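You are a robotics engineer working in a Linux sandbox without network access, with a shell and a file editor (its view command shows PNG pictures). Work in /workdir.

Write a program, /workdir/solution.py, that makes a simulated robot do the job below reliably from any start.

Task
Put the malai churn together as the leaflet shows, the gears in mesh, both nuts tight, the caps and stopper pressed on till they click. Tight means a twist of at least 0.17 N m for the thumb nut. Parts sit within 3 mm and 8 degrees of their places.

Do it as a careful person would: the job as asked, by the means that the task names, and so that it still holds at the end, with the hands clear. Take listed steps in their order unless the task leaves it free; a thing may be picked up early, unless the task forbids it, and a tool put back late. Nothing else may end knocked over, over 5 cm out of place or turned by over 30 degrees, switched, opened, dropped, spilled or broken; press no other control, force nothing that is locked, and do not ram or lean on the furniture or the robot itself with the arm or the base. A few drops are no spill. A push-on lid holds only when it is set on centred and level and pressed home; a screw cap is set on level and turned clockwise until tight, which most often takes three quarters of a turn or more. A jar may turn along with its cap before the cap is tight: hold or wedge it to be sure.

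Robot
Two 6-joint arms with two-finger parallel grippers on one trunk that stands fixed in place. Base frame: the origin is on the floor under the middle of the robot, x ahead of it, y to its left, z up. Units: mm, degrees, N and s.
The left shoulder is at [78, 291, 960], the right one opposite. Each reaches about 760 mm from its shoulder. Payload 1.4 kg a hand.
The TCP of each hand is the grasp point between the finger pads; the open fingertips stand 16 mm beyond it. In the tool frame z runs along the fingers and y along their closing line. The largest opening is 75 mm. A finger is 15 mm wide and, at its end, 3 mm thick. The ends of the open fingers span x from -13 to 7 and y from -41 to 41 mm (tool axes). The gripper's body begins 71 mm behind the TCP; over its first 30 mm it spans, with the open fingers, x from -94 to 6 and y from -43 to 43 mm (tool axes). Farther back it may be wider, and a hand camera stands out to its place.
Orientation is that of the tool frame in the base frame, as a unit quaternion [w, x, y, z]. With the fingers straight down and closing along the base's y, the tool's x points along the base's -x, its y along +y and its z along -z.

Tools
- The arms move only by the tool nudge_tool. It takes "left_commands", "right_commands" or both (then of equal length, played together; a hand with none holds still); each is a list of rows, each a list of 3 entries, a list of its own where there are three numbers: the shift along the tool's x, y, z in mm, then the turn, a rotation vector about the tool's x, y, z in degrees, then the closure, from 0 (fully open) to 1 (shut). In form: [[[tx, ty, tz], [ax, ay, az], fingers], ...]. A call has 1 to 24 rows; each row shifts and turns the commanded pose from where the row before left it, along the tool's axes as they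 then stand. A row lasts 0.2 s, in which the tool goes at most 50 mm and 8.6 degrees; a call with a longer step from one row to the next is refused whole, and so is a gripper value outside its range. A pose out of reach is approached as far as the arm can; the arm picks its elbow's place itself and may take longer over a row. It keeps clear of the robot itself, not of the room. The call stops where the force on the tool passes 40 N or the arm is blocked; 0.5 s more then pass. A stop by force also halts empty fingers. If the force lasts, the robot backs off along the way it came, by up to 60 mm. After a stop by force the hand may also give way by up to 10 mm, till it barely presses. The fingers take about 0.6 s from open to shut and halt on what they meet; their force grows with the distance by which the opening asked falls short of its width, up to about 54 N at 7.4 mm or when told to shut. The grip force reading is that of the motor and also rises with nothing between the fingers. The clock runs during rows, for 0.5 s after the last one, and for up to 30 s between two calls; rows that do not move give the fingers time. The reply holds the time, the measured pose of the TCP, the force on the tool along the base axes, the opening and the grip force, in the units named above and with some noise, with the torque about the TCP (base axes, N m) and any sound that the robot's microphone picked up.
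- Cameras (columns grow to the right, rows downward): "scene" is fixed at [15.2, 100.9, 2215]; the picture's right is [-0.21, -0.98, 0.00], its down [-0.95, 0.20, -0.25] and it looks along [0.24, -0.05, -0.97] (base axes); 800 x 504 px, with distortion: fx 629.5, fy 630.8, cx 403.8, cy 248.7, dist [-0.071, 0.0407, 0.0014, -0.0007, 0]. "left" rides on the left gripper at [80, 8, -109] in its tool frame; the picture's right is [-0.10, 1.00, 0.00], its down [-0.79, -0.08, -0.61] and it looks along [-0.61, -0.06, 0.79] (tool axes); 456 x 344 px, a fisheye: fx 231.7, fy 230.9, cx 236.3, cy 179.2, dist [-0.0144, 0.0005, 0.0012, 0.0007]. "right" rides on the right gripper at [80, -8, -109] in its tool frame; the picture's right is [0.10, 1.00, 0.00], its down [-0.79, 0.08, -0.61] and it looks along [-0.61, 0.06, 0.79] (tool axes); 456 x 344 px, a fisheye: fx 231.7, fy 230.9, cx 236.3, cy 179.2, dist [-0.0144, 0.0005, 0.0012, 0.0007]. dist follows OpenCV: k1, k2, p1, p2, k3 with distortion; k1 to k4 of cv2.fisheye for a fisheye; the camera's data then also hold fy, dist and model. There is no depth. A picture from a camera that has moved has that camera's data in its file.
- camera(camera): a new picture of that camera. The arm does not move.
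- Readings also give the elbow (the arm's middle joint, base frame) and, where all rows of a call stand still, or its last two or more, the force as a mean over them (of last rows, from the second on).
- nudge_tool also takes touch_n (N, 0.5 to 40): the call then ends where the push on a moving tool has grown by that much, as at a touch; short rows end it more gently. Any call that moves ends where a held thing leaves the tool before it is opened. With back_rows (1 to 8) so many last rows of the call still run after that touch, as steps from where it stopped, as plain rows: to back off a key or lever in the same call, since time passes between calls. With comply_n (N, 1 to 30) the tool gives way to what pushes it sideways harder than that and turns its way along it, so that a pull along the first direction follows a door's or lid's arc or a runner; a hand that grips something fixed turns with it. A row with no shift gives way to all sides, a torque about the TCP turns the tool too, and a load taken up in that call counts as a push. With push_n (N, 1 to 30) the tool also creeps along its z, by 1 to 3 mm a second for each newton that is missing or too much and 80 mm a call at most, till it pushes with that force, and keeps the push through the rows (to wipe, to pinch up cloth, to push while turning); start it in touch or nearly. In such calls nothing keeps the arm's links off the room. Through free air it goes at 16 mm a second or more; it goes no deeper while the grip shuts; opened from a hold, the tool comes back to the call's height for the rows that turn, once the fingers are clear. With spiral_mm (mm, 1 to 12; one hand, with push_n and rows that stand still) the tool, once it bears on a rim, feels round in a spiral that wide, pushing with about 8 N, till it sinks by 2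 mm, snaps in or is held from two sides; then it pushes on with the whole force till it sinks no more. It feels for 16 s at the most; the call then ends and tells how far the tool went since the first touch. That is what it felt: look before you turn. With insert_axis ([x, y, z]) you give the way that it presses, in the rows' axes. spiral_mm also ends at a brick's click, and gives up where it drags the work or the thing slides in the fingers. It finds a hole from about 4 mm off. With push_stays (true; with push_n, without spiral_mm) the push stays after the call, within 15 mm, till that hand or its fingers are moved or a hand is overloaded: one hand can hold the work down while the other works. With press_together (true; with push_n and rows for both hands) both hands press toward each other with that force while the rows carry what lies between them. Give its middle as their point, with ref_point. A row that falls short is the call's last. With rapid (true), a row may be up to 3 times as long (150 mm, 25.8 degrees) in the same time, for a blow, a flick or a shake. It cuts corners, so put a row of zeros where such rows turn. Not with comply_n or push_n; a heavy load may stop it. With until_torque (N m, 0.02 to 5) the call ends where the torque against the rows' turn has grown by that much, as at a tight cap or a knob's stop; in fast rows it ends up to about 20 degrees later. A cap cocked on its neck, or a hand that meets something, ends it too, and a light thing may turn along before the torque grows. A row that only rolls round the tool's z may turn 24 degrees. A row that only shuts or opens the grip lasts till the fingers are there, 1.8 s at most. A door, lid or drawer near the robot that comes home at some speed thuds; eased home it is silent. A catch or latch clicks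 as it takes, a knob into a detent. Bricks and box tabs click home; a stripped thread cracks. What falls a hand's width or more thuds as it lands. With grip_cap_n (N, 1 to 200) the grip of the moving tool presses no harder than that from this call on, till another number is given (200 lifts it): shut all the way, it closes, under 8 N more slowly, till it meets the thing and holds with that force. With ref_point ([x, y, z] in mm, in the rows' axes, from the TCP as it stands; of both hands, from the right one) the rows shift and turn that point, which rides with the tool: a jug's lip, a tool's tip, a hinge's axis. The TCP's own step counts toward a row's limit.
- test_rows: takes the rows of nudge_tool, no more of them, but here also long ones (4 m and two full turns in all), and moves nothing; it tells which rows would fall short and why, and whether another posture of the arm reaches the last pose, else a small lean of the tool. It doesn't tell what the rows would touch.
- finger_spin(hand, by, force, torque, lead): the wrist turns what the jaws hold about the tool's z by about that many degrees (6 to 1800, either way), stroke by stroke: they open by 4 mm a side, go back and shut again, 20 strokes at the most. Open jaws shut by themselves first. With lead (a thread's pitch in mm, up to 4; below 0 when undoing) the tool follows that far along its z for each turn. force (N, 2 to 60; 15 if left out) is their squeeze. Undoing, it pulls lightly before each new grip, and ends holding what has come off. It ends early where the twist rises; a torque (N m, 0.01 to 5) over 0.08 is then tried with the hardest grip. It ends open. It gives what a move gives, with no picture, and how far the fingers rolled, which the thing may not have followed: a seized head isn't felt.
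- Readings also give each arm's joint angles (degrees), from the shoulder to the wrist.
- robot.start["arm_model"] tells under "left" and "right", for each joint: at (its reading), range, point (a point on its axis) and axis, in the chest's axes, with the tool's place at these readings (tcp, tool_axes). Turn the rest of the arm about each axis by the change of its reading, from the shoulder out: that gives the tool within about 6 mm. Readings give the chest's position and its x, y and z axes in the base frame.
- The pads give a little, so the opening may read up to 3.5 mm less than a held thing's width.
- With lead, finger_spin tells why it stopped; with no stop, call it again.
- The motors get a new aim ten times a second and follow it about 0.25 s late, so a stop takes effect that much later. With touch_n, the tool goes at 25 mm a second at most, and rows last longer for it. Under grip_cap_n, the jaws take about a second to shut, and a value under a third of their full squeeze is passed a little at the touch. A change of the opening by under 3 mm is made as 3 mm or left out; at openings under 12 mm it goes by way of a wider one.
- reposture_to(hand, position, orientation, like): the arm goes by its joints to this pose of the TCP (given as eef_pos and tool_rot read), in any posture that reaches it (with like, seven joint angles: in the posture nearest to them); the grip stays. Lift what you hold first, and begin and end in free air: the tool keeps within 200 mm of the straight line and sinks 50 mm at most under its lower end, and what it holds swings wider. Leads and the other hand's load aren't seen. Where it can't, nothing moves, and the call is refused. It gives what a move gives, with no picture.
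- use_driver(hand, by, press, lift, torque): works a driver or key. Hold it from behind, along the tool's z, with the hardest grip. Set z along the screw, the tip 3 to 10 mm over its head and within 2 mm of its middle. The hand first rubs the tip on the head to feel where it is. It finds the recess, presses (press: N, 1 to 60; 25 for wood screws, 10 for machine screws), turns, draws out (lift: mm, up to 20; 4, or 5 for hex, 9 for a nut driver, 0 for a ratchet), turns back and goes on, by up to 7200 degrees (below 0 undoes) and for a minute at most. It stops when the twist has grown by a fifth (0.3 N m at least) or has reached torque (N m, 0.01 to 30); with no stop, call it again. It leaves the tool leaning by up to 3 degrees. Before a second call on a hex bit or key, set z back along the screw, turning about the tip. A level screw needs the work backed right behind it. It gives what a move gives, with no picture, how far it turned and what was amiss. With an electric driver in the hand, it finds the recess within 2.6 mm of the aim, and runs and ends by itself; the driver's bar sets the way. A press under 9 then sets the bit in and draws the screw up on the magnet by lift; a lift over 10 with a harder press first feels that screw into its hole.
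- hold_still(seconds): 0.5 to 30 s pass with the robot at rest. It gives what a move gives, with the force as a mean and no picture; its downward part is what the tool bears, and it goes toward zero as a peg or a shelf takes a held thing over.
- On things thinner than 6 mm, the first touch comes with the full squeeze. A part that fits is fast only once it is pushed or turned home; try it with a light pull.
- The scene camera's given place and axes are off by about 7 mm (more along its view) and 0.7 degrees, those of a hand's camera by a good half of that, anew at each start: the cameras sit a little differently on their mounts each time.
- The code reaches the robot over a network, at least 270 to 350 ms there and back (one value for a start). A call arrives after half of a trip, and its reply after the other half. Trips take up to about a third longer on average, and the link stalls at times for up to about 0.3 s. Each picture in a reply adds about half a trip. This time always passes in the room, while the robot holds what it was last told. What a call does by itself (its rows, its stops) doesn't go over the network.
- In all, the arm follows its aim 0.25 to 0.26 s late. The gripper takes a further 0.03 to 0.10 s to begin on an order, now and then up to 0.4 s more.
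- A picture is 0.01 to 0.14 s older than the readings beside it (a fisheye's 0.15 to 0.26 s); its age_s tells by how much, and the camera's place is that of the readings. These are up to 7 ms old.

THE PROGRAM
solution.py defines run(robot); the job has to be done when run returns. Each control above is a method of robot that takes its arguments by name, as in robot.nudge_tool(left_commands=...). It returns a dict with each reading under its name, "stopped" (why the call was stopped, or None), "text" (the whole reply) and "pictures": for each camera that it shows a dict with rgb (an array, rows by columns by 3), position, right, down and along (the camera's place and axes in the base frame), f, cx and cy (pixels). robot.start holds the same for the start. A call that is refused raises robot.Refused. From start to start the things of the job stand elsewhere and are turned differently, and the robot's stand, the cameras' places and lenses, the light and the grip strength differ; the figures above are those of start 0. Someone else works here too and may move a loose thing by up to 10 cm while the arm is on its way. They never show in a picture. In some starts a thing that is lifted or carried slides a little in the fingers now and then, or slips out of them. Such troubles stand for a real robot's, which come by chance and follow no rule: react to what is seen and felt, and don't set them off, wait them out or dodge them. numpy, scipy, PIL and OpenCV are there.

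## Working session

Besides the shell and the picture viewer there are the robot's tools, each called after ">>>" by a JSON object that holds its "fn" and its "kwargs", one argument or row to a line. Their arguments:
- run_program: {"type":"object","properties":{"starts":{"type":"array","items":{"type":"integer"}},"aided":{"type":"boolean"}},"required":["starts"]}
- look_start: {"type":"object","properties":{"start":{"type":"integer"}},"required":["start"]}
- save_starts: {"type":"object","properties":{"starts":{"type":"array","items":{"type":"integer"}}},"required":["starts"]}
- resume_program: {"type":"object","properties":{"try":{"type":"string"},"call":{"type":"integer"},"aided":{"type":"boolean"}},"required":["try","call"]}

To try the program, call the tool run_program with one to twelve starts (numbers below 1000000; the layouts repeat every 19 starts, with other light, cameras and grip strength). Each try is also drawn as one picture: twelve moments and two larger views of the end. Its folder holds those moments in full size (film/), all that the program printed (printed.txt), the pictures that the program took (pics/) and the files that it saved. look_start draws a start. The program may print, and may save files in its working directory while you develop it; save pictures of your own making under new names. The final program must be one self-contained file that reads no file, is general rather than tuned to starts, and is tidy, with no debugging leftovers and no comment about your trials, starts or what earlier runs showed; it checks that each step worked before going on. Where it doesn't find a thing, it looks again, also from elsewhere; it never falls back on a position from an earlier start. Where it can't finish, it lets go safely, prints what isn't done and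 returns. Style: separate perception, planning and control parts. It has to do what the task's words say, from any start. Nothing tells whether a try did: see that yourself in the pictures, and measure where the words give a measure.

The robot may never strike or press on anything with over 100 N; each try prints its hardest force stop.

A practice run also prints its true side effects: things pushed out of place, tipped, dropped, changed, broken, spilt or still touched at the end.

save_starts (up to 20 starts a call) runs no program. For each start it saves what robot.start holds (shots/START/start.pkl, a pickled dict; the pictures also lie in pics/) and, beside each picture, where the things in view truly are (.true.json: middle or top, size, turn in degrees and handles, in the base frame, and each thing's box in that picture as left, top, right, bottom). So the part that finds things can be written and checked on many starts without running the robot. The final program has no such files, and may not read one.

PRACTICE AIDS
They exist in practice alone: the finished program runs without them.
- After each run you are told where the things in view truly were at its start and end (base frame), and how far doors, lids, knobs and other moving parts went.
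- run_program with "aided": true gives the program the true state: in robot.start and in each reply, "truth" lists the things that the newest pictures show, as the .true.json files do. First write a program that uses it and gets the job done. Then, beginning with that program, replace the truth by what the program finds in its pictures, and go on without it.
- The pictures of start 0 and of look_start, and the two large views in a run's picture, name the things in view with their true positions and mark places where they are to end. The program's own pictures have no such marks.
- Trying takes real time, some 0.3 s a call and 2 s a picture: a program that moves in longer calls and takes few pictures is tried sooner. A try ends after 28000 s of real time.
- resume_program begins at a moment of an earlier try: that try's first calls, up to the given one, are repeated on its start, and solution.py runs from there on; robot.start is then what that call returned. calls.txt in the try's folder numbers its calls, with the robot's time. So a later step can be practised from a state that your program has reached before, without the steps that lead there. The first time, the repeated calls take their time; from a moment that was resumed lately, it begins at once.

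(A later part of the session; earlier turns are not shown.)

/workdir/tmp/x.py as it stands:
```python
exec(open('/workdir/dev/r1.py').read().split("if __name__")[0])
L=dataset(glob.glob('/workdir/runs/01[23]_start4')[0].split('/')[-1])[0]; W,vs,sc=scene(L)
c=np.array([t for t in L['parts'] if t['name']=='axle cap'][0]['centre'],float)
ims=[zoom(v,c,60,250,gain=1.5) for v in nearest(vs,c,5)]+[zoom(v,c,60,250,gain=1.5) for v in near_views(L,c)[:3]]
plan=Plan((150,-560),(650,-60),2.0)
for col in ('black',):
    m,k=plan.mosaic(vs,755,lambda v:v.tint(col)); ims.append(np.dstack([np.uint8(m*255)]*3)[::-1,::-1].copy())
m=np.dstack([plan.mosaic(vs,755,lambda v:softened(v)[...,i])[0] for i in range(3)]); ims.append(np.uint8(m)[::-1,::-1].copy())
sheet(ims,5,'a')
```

```bash
cd /workdir && ls && wc -l src/* && cat build.sh && cat dev/sum.py && cat dev/harness.py dev/none.py
```

```text
__pycache__
build.sh
dev
pics
runs
shots
solution.py
src
start0
tmp
   282 src/a_geometry.py
   197 src/b_things.py
   142 src/c_robot.py
   331 src/d_perception.py
   417 src/e_survey.py
   328 src/f_planning.py
   330 src/g_control.py
   598 src/h_job.py
  2625 total
#!/bin/sh
# build.sh -> final program;  build.sh dev/x.py [more] -> dev program with harness
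cd /workdir
if [ -z "$1" ]; then cat src/*.py | grep -v '#D$' > solution.py; else cat src/*.py dev/ck.py "$@" dev/harness.py > solution.py; fi
python3 -m py_compile solution.py
import sys,glob,re
for pat in sys.argv[1:]:
  for d in sorted(glob.glob('/workdir/runs/'+pat+'*')):
    L=open(d+'/log.txt').read().split('\n'); print('#####',d.split('/')[-1],L[-2][:14])
    step=''
    for l in L:
        t=l.partition('] ')[2]
        if t.startswith('====='): step=t[6:].split(' ck')[0]; continue
        show=any(k in t for k in ('TROUBLE','RESTAGE','SLID','UNSEEN','FOUND','PUSHED','Error','wiggled','SCREWED','REFUSED')) or '!!' in t and 'snap' not in t
        m=re.match(r'PLACED .* high (\S+) borne (\S+)',t)
        if m and (abs(float(m[1]))>3 or float(m[2])<0.25): show=True
        m=re.match(r'examine .*\] (\d\.\d\d) ',t)
        if m:
            e=re.search(r'err \[(.*?)\]',t)
            if float(m[1])<0.42 or not e or max(abs(float(x)) for x in e[1].split())>4: show=True
        if show: print(l.split(' ')[0][1:],step+':',re.sub(r'\s+',' ',t).replace('.0,',',').replace('.0]',']')[:150])
# ---- dev harness ----
import pickle, time, traceback, os, sys
cv2.setNumThreads(1)
np.set_printoptions(precision=2, suppress=True, linewidth=170)
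CALLS, LOOKS, NOTES, TAG = [], [], [], [None]
LOGF = open('log.txt', 'w')
TROUBLES, T0 = [], time.time()
class Enough(BaseException): pass
def log(*a):
    print(f'[{len(CALLS)} {time.process_time():.0f}s]', *a, *([f'wall {time.time() - T0:.0f}'] if a[0] == '=====' else []), file=LOGF, flush=True)
    if a[0] == '=====': TROUBLES.append(0)
    if a[0] in ('TROUBLE', 'RESTAGE'): TROUBLES.append(TROUBLES.pop() + (1 if a[0] == 'TROUBLE' else 0.5) if TROUBLES else 1)
    if TROUBLES and TROUBLES[-1] >= 4 or len(CALLS) > 2300: raise Enough()
class Logged:
    def __init__(s, robot): s.robot = robot; s.start = robot.start; s.Refused = robot.Refused; s.truth = {}; s.note(robot.start)
    def note(s, r):
        seen = {}
        for t in r.get('truth') or []: seen.setdefault(t['name'], []).append(t)
        s.truth.update(seen)
    def __getattr__(s, name):
        def f(**kw):
            r = getattr(s.robot, name)(**kw); s.note(r)
            k = {a: b for a, b in r.items() if a != 'pictures' and (a != 'text' or r['stopped'] or 'heard' in b or name not in ('nudge_tool', 'camera'))}
            k['pictures'] = {c: {a: b for a, b in p.items() if a != 'rgb'} for c, p in (r.get('pictures') or {}).items()}
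            CALLS.append((name, kw, k)); return r
        return f
_look = Arm.look
def look(self):
    v = _look(self); v.call = len(CALLS); v.index = len(LOOKS)
    LOOKS.append(dict(call=len(CALLS), hand=self.hand, q=v.q, width=v.width, strangers=v.strangers[v.strangers[:, 3] > 8].astype(np.float32), tag=TAG[0], by=sys._getframe(1).f_code.co_name, held=self.held and (self.held.body.name, self.held.T.copy()), white=self.white, errors=self.kin.errors.copy(), mount=self.mount.copy(), strain=self.aim - self.reading))
    return v
Arm.look = look
_learn = Friction.learn
def learn(self, way, load, lead):
    NOTES.append(('friction', id(self), way.copy(), load.copy(), lead.copy(), self.lead(way, load))); _learn(self, way, load, lead)
Friction.learn = learn
SENDS = []
_send = Arm.send
def send(self, aims, **o):
    rec = dict(hand=self.hand, by=sys._getframe(1).f_code.co_name, call=len(CALLS), aim0=self.aim.copy(), r0=self.reading.copy(), q0=self.q.copy(), aims=np.array(aims), way=self.way.copy(),
               held=self.held.body.name if self.held else None, burden=self.burden, terms=self.friction.terms.copy(), goal=sys._getframe(1).f_locals.get('last'), load=self.kin.gravity(self.q))
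    try: return _send(self, aims, **o)
    finally: rec.update(r1=self.reading.copy(), q1=self.q.copy(), load1=self.kin.gravity(self.q), force=self.force.copy()); SENDS.append(rec)
Arm.send = send
AB = {'churn pot':'pot','churn spindle':'spindle','churn paddle':'paddle','paddle spacer':'spacer','churn lid':'lid','brass bush':'bush','small gear':'gear','thrust ring':'ring','crank gear':'crank','axle cap':'axle cap','spindle cap':'spindle cap','filler stopper':'stopper','thumb nut':'nut'}
ROBOT = [None]
def truth(part):
    ts = [t for k, v in ROBOT[0].truth.items() if AB.get(k) == part.name for t in v]
    if not ts: return ''
    t = min(ts, key=lambda t: np.linalg.norm(part.middle - t['centre']))
    return 'TRUE %s yaw %d tilt %d err %s' % (t['centre'], t['yaw'], t.get('tilt', 0), (part.middle - t['centre']).round(1))
def ck(job):
    save_ck(job, f'ck_{len(CALLS)}.pkl'); return f'ck_{len(CALLS)} rss {resource.getrusage(0).ru_maxrss // 1024}'
import resource
_run = run
def run(robot):
    lg = ROBOT[0] = Logged(robot)
    try: _run(lg)
    except Enough: print('ENOUGH', len(CALLS))
    except Exception: TROUBLES.clear(); log(traceback.format_exc()); print(traceback.format_exc()[-150:])
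    finally:
        st = {a: b for a, b in robot.start.items() if a != 'pictures'}
        st['pictures'] = {c: {a: b for a, b in p.items() if a != 'rgb'} for c, p in (robot.start.get('pictures') or {}).items()}
        pickle.dump(dict(start=st, calls=CALLS, looks=LOOKS, notes=NOTES, sends=SENDS), open('log.pkl', 'wb'))
```

```bash
cd /workdir && cat src/h_job.py
```

```text
# ======================================================================================================
# The job: finding things
# ======================================================================================================

class Scout:
    """Looks round with the hand cameras, and keeps the world up to date."""

    STATIONS = [(300, 310, 965, 0, -8), (370, 330, 960, 40, 5), (300, 320, 965, 90, -5), (400, 300, 960, -25, 15),
                (330, 170, 965, -20, -6), (400, 130, 965, -85, 5), (270, 90, 975, -50, 10), (290, 250, 965, -100, -12)]

    def __init__(self, mover):
        self.mover, self.world, self.arms, self.album = mover, mover.world, mover.rig.arms, []

    def survey(self):
        """Pictures of the whole table, from well above all that stands on it."""
        views = []
        for arm in self.arms:
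            self.mover.park(arm)
        for arm in self.arms:
            arm.refresh()
            for q in itertools.starmap(arm.station, self.STATIONS):
                if q is not None:
                    arm.follow([q])
                    views.append(arm.look())
            arm.follow([arm.home])
        return views

    def get_bearings(self):
        """Finds the cameras' mounts, the arms' errors and all that is on the table. Returns the pot."""
        world = self.world
        for arm in self.arms:
            arm.follow([arm.home])
        for arm in self.arms:
            arm.follow([arm.station(330, 300, 960, 0, 10)])
            views = []
            for width in (20, 48, OPEN):
                arm.open_to(width)
                views.append(arm.look())
            arm.mount, borne = find_mount(views, arm.mount)
            log('mount', borne)  #D
            arm.follow([arm.home])
        self.album = views = self.survey()
        own = {arm: [view for view in views if view.arm is arm] for arm in self.arms}
        world.boards = [find_board(own[arm], side)[1] for arm, side in zip(self.arms, (1, -1))]
        borne = calibrate(self.arms, views, world.boards, world.boards, (25, 18, 12, 8, 5, 3, 3, 2, 2))
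        for arm in self.arms:
            arm.white = table_colour(own[arm], world.boards)
        world.front, world.wall = find_table_edges(views, world.boards)
        world.fixtures.append(find_leaflet(views, world.boards)[1])
        score, pot = find_pot(views, (180, -300), (700, 300))
        score2, spindle, holder = find_spindle(views, world.boards)
        log('bearings %.2f %.2f %.2f' % (borne, score, score2), truth(pot), truth(spindle), world.front, world.wall)  #D
        world.parts += [pot, spindle, holder]
        for name in KINDS:
            self.search(name, views)
        return pot

    def look_at(self, point, size):
        """Pictures of all within size of a point, from three sides."""
        arm = min(self.arms, key=lambda arm: level_distance(point, arm.kin.foot))
        outward, views = heading(point - arm.kin.foot), []
        for swerve in (55, 0, -55) if arm.q[5] < 0 else (-55, 0, 55):
            q = Planner(self.world, arm).viewpoint(point, size, outward + swerve)
            if q is not None:
                self.mover.travel(arm, q)
                views.append(arm.look())
        if len(self.album) < 60 and views:
            self.album = self.album + views
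            calibrate(self.arms, self.album, self.world.boards, self.world.boards, (3, 2))
        return views

    def wanting(self, name):
        """How many of the named parts are still to be found."""
        return sum(place.name == name for place in LEAFLET_STEPS) - len(self.world.named(name))

    def examine(self, name, spot):
        """Looks closely at a spot where the named part may be, and notes what is there."""
        views = self.look_at(spot, SOLIDS[name].radius + 5)
        names = next((pair for pair in LOOKALIKES if name in pair), [name])
        score, part = strongest(recognise(other, spot, views, self.world) for other in names) if views else (0, None)
        log('examine', name, spot[:2], '%.2f' % score, part and (part.name, 'tilt %.0f' % tilt(part.T), bool(part.flat), truth(part)), [int(np.linalg.norm(v.T[:3, 3] - spot)) for v in views])  #D
        if score > 0.33 and all(np.linalg.norm(part.middle - other.middle) > 14 for other in self.world.parts):
            self.world.parts.append(part)

    def search(self, name, views, tries=3, by_colour=True):
        """Examines what may be the named part in the views, till there are as many as the leaflet shows."""
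        tried, tries = [], tries + self.wanting(name)
        while self.wanting(name) > 0 and len(tried) < tries:
            spots = sightings(views, self.world, name if by_colour else None)
            spot = next((spot for spot in spots if all(level_distance(spot, old) > 20 for old in tried)), None)
            if spot is None:
                break
            tried.append(spot)
            self.examine(name, centred(spot, nearest(views, spot, 4), name) if by_colour else spot)

    def find_again(self, part, nearby=False):
        """Seeks a part that is not known to be where it was: on that very spot if it is nearby, and round about."""
        self.world.parts.remove(part)
        spot = np.array([*part.middle[:2], BOARD_TOP + 5])
        wanting = self.wanting(part.name)
        if part.name == "spindle":
            return
        if nearby:
            self.examine(part.name, spot)
        if self.wanting(part.name) == wanting:
            self.search(part.name, self.look_at(spot, 110), 1)

    def find_anywhere(self, name):
        """Seeks a part on the whole table: from high up, then by outline alone, then from nearer."""
        views = self.survey()
        if name == "spindle":
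            score, spindle, _ = find_spindle(views, self.world.boards)
            self.world.parts += [spindle] * (score > 0.3)
            return
        self.search(name, views)
        self.search(name, views, by_colour=False)
        for board, x, y in itertools.product(self.world.boards, (-110, 110), (-100, 100)):
            if self.wanting(name) > 0:
                self.search(name, self.look_at(apply(board.T, [x, y, 15]), 110), 1)

    def find_churn(self, churn):
        middle = churn["pot"].middle[:2]
        score, found = find_pot(self.survey(), middle - 200, middle + 200, churn["lid"] is not None)
        log('FOUND CHURN %.2f' % score, truth(found))  #D
        if score > 0.25:
            churn.relocate(found)


# ======================================================================================================
# The job: handling things
# ======================================================================================================

class Missing(Trouble):
    """A part is not where it was thought to be."""

    def __init__(self, part):
        super().__init__(f"the {part.name} is not where it was")
        self.part = part


class Handler:
    """Takes parts and puts them down, watching all the while."""

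    def __init__(self, mover):
        self.mover, self.world = mover, mover.world

    def confirm(self, part, view):
        """Fits a part that is about to be taken to a picture from just above it."""
        before, others = part.T, self.world.near(part)
        spread = [3, 3, 0.3, 0.3, 0.3, 5] if part.flat else [3, 3, 0.5, 1.5, 1.5, 2]
        stayed, moved = part.at(before), part.at(before)
        slide(moved, [view], others, lattice(7))
        borne, twin = strongest((fit(twin, [view], information(spread) + spin_lock(part), others), twin)
                                for twin in (stayed, moved))
        alike = likeness(twin, [view], []) if part.name in KINDS else 1.0
        log('confirm', part.name, 'borne %.2f alike %.2f' % (borne, alike), difference(twin.T, before), truth(twin))  #D
        if borne < 0.12 or alike < 0.25 or borne + alike < (0.6 if part.name in KINDS else 1.22):
            raise Missing(part)
        part.T = twin.T

    def watch(self, arm):
        """Checks the part in the hand and how it sits there. Returns the picture."""
        if not arm.grips(arm.held.grip.width):
            raise Trouble(f"the {arm.held.body.name} has slipped")
        view = arm.look()
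        see_held(view)
        return view

    def come_down(self, arm, point, goal, slack):
        """Brings a point of the tool, which is a little over the goal, down to within slack of it."""
        high = lambda: apply(arm.T, point)[2] - goal[2]
        arm.relax()
        arm.trim(point, goal - arm.drift(point) * max(high() - slack / 2, 0), 1.0)
        for attempt in range(3):
            if high() <= slack or arm.dip(high() - slack / 2 + 0.4 * attempt, point) < 0.1 and attempt:
                break

    def pick(self, arm, part, grip):
        mover, T = self.mover, part.T @ grip.T
        mover.travel_to(arm, backed(T, 30))
        arm.open_to(grip.width + 12)
        self.confirm(part, arm.look())
        T, point = part.T @ grip.T, apply(inv(grip.T), grip.pinch)
        mover.glide(arm, shifted(T, EZ * 4))
        log(' at', difference(arm.T, T), 'lean %.0f' % lean(T), arm.hand, arm.q.round())  #D
        self.come_down(arm, point, apply(T, point), grip.slack)
        guess = inv(arm.T) @ part.T
        arm.shut()
        log(' closed', difference(arm.T, T), arm.width, grip.width)  #D
        if not arm.grips(grip.width):
            arm.open_to(grip.width + 12)
            self.withdraw(arm)
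            raise Missing(part)
        arm.held = Held(part, grip, shifted(guess, -EY * apply(guess, grip.pinch)[1]))
        see_taken(arm.look())
        arm.burden = WEIGHTS.get(part.name, 0.0)
        mover.rise(arm, 35)

    def let_go(self, arm, gap=8.0):
        held, arm.burden = arm.held, 0.0
        arm.relax()
        held.body.T, arm.held = arm.T @ held.T, None
        arm.open_to(held.grip.width + gap)

    def withdraw(self, arm):
        """Draws the open hand back; where one finger is under the part, it does so level at first."""
        if abs(arm.T[2, 1]) > 0.45:
            self.mover.glide(arm, shifted(arm.T, 24 * unit(arm.T[:3, 2] * [-1, -1, 0]) + EZ), 0.2, False)
        self.mover.glide(arm, backed(arm.T, 30), 0.3, False)

    def put_down(self, arm, T):
        """Puts the part in the hand down at the pose T, or as near to that as its place in the hand allows."""
        mover, held = self.mover, arm.held
        high = lambda tool: held.body_at(tool).bottom - held.body.at(T).bottom
        tool = T @ held.grip.T
        mover.travel_to(arm, backed(tool, 30), cruise=TABLE + 25 if held.body.name == "pot" else CRUISE)
        self.watch(arm)
        if Planner(self.world, arm).rate(T @ inv(held.T), 8 * EZ, 2.0) is not None:
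            tool = T @ inv(held.T)
        mover.glide(arm, shifted(tool, EZ * (8 - high(tool))), free=False)
        arm.burden = 0.0
        mover.glide(arm, shifted(tool, EZ * (-1 - high(tool))), 0.3, False)
        for _ in range(3):
            above = high(arm.T)
            log(' put high %.1f' % above, difference(arm.T @ held.T, T), 'lean %.0f' % lean(arm.T), arm.force)  #D
            if above < 1.0 or arm.dip(above + 1) < 0.3 and above < 3:
                break
        self.let_go(arm, 12 if held.body.name == "pot" else 8)
        self.withdraw(arm)

    def unload(self, arm):
        """Empties the hand after a mishap. Tells whether the part was still in it."""
        held = arm.held
        arm.shut()
        if arm.grips(held.grip.width):
            self.mover.rise(arm, 30)
            self.put_down(arm, held.origin)
            return True
        self.let_go(arm)
        self.mover.rise(arm, 40)
        return False


class Fitter:
    """Fits parts to the churn."""

    def __init__(self, handler, scout, churn):
        self.handler, self.scout, self.churn = handler, scout, churn
        self.mover, self.world, self.rig = handler.mover, handler.world, handler.mover.rig
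        self.unsure = set()

    def approach(self, arm, place, yaw):
        """Brings the part over its place, and makes sure that the churn is still there."""
        for _ in range(3):
            self.mover.travel_to(arm, self.churn.hover(place, yaw) @ inv(arm.held.T))
            if self.churn.see(self.handler.watch(arm)):
                return
            self.scout.find_churn(self.churn)
        raise Trouble("the churn is not to be seen")

    def aim_at(self, arm, place, k, yaw):
        """Hovers over a mouth, and trims till the part is in line with it."""
        churn, within = self.churn, place.mouths[k][2] * (1 if place.mouths[k] is place.mouths[-1] else 1.5)
        turn_within = math.inf if place.yaws is ANY_YAW else 0.5 if place.name == "lid" else 2.0
        self.mover.glide(arm, churn.mouth(place, k, yaw, 6) @ inv(arm.held.T), free=False)
        arm.relax()
        for attempt in range(5):
            churn.see(self.handler.watch(arm))
            point, mouth, now = arm.held.T[:3, 3], churn.mouth(place, k, yaw), arm.T @ arm.held.T
            goal, turn = mouth[:3, 3] - arm.drift(point) * (now[2, 3] - mouth[2, 3]), difference(mouth, now)[5]
            log(' hover gap %.1f' % (now[2, 3] - mouth[2, 3]), 'miss', (goal - now[:3, 3])[:2], 'turn', difference(mouth, now)[3:])  #D
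            if level_distance(goal, now[:3, 3]) < within and abs(turn) < turn_within or attempt == 4:
                break
            arm.trim(point, goal, 0.7 * within, turn, 0.8 * turn_within)

    def enter(self, arm, place, k, yaw):
        """Gets the part started into or onto a mouth. Tells whether that worked."""
        self.aim_at(arm, place, k, yaw)
        point, mouth = arm.held.T[:3, 3], self.churn.mouth(place, k, yaw)
        depth = lambda: mouth[2, 3] - apply(arm.T, point)[2]
        enough = min(5.0, mouth[2, 3] - self.churn.seat(place, yaw, place.drop)[2, 3] - 2.5)
        for more in (2, 4, 7, 10):
            arm.dip(enough + more - depth(), point)
            log(' dip to %.1f of %.1f' % (depth(), enough), arm.force)  #D
            if depth() >= enough:
                return True
        arm.look()  #D
        for radius in (1.0, 2.0):
            arm.wiggle(point, radius, radius * (1 if place.name == "lid" else 7))
            log(' wiggled to %.1f of %.1f' % (depth(), enough), arm.force)  #D
            if depth() >= enough:
                return True
        return place.home == "click" and depth() > 1.5

    def press_home(self, arm, high, clicks):
        """Presses harder and harder till a click is heard or, if none is due, till the part is down."""
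        for force in (8, 14, 20, 26):
            if self.rig.clicks > clicks if clicks is not None else force > 14 and high() < 1.5:
                break
            arm.press(force)
            log(' PRESSED %.1f' % high(), arm.force)  #D

    def insert(self, arm, place, yaw):
        """Takes the part from over its place down to its seat. Tells whether it got there."""
        seat, clicks = lambda above=0.0: self.churn.seat(place, yaw, place.drop + above), self.rig.clicks
        high = lambda: (arm.T @ arm.held.T)[2, 3] - seat()[2, 3]
        if not all(self.enter(arm, place, k, yaw) for k in range(len(place.mouths))):
            return self.rig.clicks > clicks
        for attempt in range(3):
            if high() > 2.5:
                self.mover.lower(arm, seat(-2) @ inv(arm.held.T))
            log(' DOWN', difference(arm.T @ arm.held.T, seat()), arm.force)  #D
            if high() < 3.5 or place.pressed or attempt == 2:
                break
            arm.look()  #D
            arm.wiggle(arm.held.T[:3, 3], 1.0, 2 if place.name == "lid" else 14)
        if place.pressed:
            self.press_home(arm, high, clicks if place.home == "click" else None)
        return self.rig.clicks > clicks or high() < (6 if place.home == "click" else 3.5)

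    def mount(self, arm, part, grip, place, yaw):
        """Takes a part to its place, lets it go there and has a look at it."""
        churn, clicks = self.churn, self.rig.clicks
        self.handler.pick(arm, part, grip)
        for _ in range(3):
            self.approach(arm, place, yaw)
            if self.insert(arm, place, yaw):
                break
            arm.look()  #D
            self.mover.rise(arm, churn.hover(place, yaw)[2, 3] - (arm.T @ arm.held.T)[2, 3])
        else:
            raise Trouble(f"the {part.name} does not go into its place")
        self.handler.let_go(arm)
        part.T = churn.seat(place, yaw, place.drop if place.home == "screw" else 0.0)
        churn.add(part, place)
        self.unsure.add(part)
        self.mover.rise(arm, churn.hover(place, yaw)[2, 3] - part.T[2, 3] - 5)
        view = arm.look()
        in_sight = churn.see(view)
        seated, raised, _ = churn.check(part, place, [view])
        if self.rig.clicks > clicks if place.home == "click" else in_sight and seated > max(0.28, raised - 0.1):
            self.unsure.remove(part)
        if part.name == "crank":
            churn.refit(part, [view], information([0.3, 0.3, 0.3, 0.3, 0.3, 4]), reaches=(4, 3, 2, 2))
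        log('PLACED', part.name, 'UNSURE' * (part in self.unsure), truth(part))  #D

    def find_astray(self, part, place):
        """Looks closely at a part in its place. Returns it as it lies if it is not down on its seat."""
        seated, raised, twin = self.churn.check(part, place, self.scout.look_at(part.middle, part.solid.radius + 5))
        if max(seated, raised) < 0.15 and part.middle[2] > TABLE + RIM:
            self.churn.remove(place)
            raise Missing(part)
        x = difference(twin.T, part.T)
        if place.home == "screw" and tilt(twin.T) < 6 and twin.T[2, 3] < self.churn.seat(place, 0, place.drop + 3.5)[2, 3]:
            return None
        return twin if raised > max(0.3, seated + 0.08) and (x[2] > 2.5 or np.linalg.norm(x[3:]) > 6) else None

    def reclaim(self, place):
        """Looks whether a lost part has fallen into its place. Tells whether it has."""
        yaw = self.churn.yaws(place)[0]
        part = Body(place.name, SOLIDS[place.name], self.churn.seat(place, yaw, place.drop * (place.home == "screw")))
        views = self.scout.look_at(part.middle, part.solid.radius + 5)
        seated, raised, twin = self.churn.check(part, place, views)
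        score, body = strongest([(seated, part), (raised, twin)])
        found = score > 0.3 and (place.name not in KINDS or likeness(body, views, self.churn.parts) > 0.4)
        if found:
            self.world.parts.append(part)
            self.churn.add(part, place)
            self.unsure.add(part)
        return found

    def push(self, part, place):
        """Presses on a part's top with the fingertips, astride the spindle if that runs through it. Tells whether it clicked."""
        plan = strongest((*placing, arm) for arm in self.rig.arms
                         for placing in placings(self.world, arm, part, self.churn, place))
        if plan is None:
            raise Trouble(f"neither arm can press the {part.name} home")
        _, grip, yaw, arm = plan
        clicks, tips, R = self.rig.clicks, EZ * TIP, (self.churn.seat(place, yaw) @ grip.T)[:3, :3]
        top = lambda above: apply(part.T, EZ * (part.solid.high[2] - 1 + above))
        self.mover.travel_to(arm, pose(top(45) - R @ tips, R))
        arm.open_to(13 * (place.home == "push"))
        self.churn.see(arm.look())
        self.mover.glide(arm, pose(top(12) - R @ tips, R))
        self.handler.come_down(arm, tips, top(0), 1.0)
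        for force in (14, 22, 30):
            if self.rig.clicks == clicks:
                arm.press(force)
        self.mover.rise(arm, 45)
        log('PUSHED', self.rig.clicks > clicks, truth(part))  #D
        return self.rig.clicks > clicks

    def make_sure(self, part, place):
        """Presses a doubtful part home if it is one for that, and takes it off the churn's list if it still is not."""
        astray = self.find_astray(part, place)
        if place.pressed and (tilt(astray.T) < 8 if astray else place.home == "click"):
            astray = None if self.push(part, place) else self.find_astray(part, place)
        self.unsure.remove(part)
        if astray:
            self.churn.remove(place)
            part.T, part.flat = astray.T, False
            raise Trouble(f"the {part.name} is not down in its place")

    def finish(self, place):
        part = self.churn.filled[place]
        if part in self.unsure:
            self.make_sure(part, place)
        if place.home == "screw":
            self.screw(part, place)

    def take_nut(self, arm, nut, skip, force):
        """Winds the open hand back round a nut on its stud, and grips it. Returns the postures that turn it from there."""
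        self.churn.see(arm.look())
        point = apply(nut.T, NUT_PINCH)
        stroke = Planner(self.world, arm, NUT_OPENING, [nut]).stroke(point)
        if len(stroke) < 5:
            raise Trouble("there is no room to turn the nut")
        now = int(np.argmin([abs(q[5] - arm.q[5]) for q in stroke]))
        first = min(skip, len(stroke) - 5)
        arm.follow(stroke[first:now + 1][::-1] or stroke[now:first + 1], free=False)
        self.handler.come_down(arm, PAD, point, 1.5)
        arm.shut(force)
        log(' shut', apply(arm.T, PAD) - point, arm.width, truth(nut))  #D
        if not arm.grips(UPRIGHT_GRIPS["nut"][0].width):
            arm.open_to(NUT_OPENING)
            self.unsure.add(nut)
            raise Trouble("the nut is not where it was on its stud")
        return stroke[first + 1:]

    def run_down(self, arm, stroke, piece, idle):
        """Turns a nut lightly, piece by piece, and notes the twist in idle. Returns how far, and whether it met its seat."""
        start, before = apply(arm.T, PAD), arm.q[5]
        for k in range(0, len(stroke), piece):
            try:
                arm.follow(stroke[k:k + piece], free=False)
            except Halted:
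                return arm.q[5] - before, True
            drift = level_distance(apply(arm.T, PAD), start)
            log('  turned j6 %.0f drift %.1f twist %.2f' % (arm.q[5], drift, arm.twist), arm.width)  #D
            if drift > 3.5 or len(idle) > 3 and arm.twist > np.median(idle) + 0.08:
                return arm.q[5] - before, True
            idle.append(arm.twist)
        return arm.q[5] - before, False

    def screw(self, nut, place):
        """Runs a nut down its stud, stroke by stroke, and tightens it."""
        churn, mover = self.churn, self.mover
        strokes = [(arm, Planner(self.world, arm, NUT_OPENING, [nut]).stroke(apply(nut.T, NUT_PINCH))) for arm in self.rig.arms[::-1]]
        arm, stroke = max(strokes, key=lambda option: min(len(option[1]), 14))
        if not stroke:
            raise Trouble("neither arm can turn the nut")
        nearest_posture = min(stroke, key=lambda q: abs(q[5] - arm.q[5]))
        mover.travel_to(arm, shifted(arm.kin.fk(nearest_posture), 24 * EZ))
        arm.open_to(NUT_OPENING)
        if not churn.see(arm.look()):
            raise Missing(churn["pot"])
        height, idle, seated = (nut.T[2, 3] - churn.seat(place, 0)[2, 3]), [], False
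        while height > -4:
            if seated:
                self.take_nut(arm, nut, 6, 200)
                rest, before = np.median(idle or [0.12]), apply(arm.T, PAD)
                twist, turned = arm.wring(PAD, rest + 1.5 * TIGHT)
                if level_distance(apply(arm.T, PAD), before) > 6:
                    churn.swivel(before, apply(arm.T, PAD))
                tight, seated = twist >= rest + 1.25 * TIGHT, twist >= rest + 0.5 * TIGHT
                log('WRUNG %.2f over %.2f, turned %.0f, height %.1f' % (twist, rest, turned, height))  #D
            else:
                stroke = self.take_nut(arm, nut, 0, 15)
                (turned, seated), tight = self.run_down(arm, stroke, 11 if height > 1.8 else 4, idle), False
            arm.relax()
            arm.open_to(NUT_OPENING)
            arm.refresh()
            height -= max(turned, 60) / 360 * PITCH
            nut.T = churn.seat(place, 0, 0.0 if tight else max(height, 0.0))
            if tight:
                break
        mover.rise(arm, 35)
        churn.see(arm.look())
        log('SCREWED', tight, truth(nut))  #D
        if not tight:
            self.unsure.add(nut)
            raise Trouble("the nut does not come tight")


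# ======================================================================================================
# The job: the leaflet's steps
# ======================================================================================================

class Job:
    def __init__(self, robot):
        self.rig, self.world = Rig(robot), World()
        self.mover = Mover(self.rig, self.world)
        self.scout, self.handler = Scout(self.mover), Handler(self.mover)
        self.churn = Churn(self.scout.get_bearings())
        self.fitter = Fitter(self.handler, self.scout, self.churn)
        self.doubtful, self.pot_moves = None, 0

    def arms_for(self, part):
        return sorted(self.rig.arms, key=lambda arm: level_distance(part.middle, arm.kin.foot))

    def bring_pot(self):
        """Moves the empty pot within easy reach of both arms, if it is not."""
        pot = self.churn["pot"]
        plan = plan_pot(self.world, self.rig.arms, pot)
        log('POT', pot.T[:3, 3], plan and (plan[1].hand, plan[3][:3, 3]))  #D
        if plan:
            _, arm, grip, T = plan
            self.pot_moves += 1
            self.handler.pick(arm, pot, grip)
            self.handler.put_down(arm, T)
            self.churn.views = []
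            if not self.churn.see(arm.look()):
                raise Missing(pot)

    def restage(self, parts, place):
        """Puts one of the parts down anew, so that it can be taken to its place."""
        takers = [arm for arm in self.arms_for(parts[0]) if any(placings(self.world, arm, parts[0], self.churn, place))]
        for graze, part in itertools.product((0.0, 1.5, 3.0), parts if takers else ()):
            for arm in self.arms_for(part):
                plans = plan_restage(self.world, arm, part, takers[0], graze)
                if plans:
                    _, grip, T = plans[0]
                    log('RESTAGE', part.name, 'tilt %.0f -> %.0f' % (tilt(part.T), tilt(T)), 'score %.1f' % plans[0][0], T[:3, 3], 'cost %.1f graze %.1f' % (grip.cost, graze))  #D
                    self.handler.pick(arm, part, grip)
                    self.handler.put_down(arm, T)
                    self.scout.find_again(part, True)
                    return
        self.doubtful = parts[0]
        raise Trouble(f"there is no way to take the {place.name} to its place")

    def advance(self, place):
        """Does the next thing toward filling a place."""
        parts = [part for part in self.world.named(place.name) if part not in self.churn.parts]
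        if not parts:
            if not self.fitter.reclaim(place):
                self.scout.find_anywhere(place.name)
            return
        parts.sort(key=lambda part: tilt(part.T))
        for part in parts:
            for arm in self.arms_for(part):
                plan = plan_mount(self.world, arm, part, self.churn, place)
                if plan:
                    log('MOUNT', arm.hand, 'score %.1f lean %.0f' % (plan[0], lean(plan[1].T)))  #D
                    self.fitter.mount(arm, part, plan[1], place, plan[2])
                    return
        self.restage(parts, place)

    def recover(self):
        """Empties the hands after a mishap, and finds again what is in doubt."""
        nearby = False
        for arm in self.rig.arms:
            if arm.held:
                self.doubtful = arm.held.body
                nearby = self.handler.unload(arm)
        part, self.doubtful = self.doubtful, None
        if part is self.churn["pot"]:
            self.scout.find_churn(self.churn)
        elif part in self.world.parts:
            self.scout.find_again(part, nearby)

    def do(self, place):
        """Fills a place. Tells whether that worked."""
        log('=====', place.name, ck(self))  #D
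        for _ in range(12):
            try:
                self.recover()
                if not self.churn.filled and self.pot_moves < 3:
                    self.bring_pot()
                if place not in self.churn.filled:
                    self.advance(place)
                if place in self.churn.filled:
                    self.fitter.finish(place)
                    return True
            except Trouble as trouble:
                if isinstance(trouble, Missing):
                    self.doubtful = trouble.part
                log('TROUBLE', trouble, ck(self))  #D
        return False

    def leave(self):
        """Puts down what is still held, and takes the hands clear."""
        for arm, _ in itertools.product(self.rig.arms, range(3)):
            try:
                if arm.held:
                    self.handler.unload(arm)
                self.mover.park(arm)
            except Trouble as trouble:
                print("While leaving:", trouble)


def run(robot):
    job = Job(robot)
    done = sum(1 for _ in itertools.takewhile(job.do, LEAFLET_STEPS))
    job.leave()
    if done < len(LEAFLET_STEPS):
        print("Not fitted:", ", ".join(place.name for place in LEAFLET_STEPS[done:]))
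    else:
        print("The churn is put together.")
```

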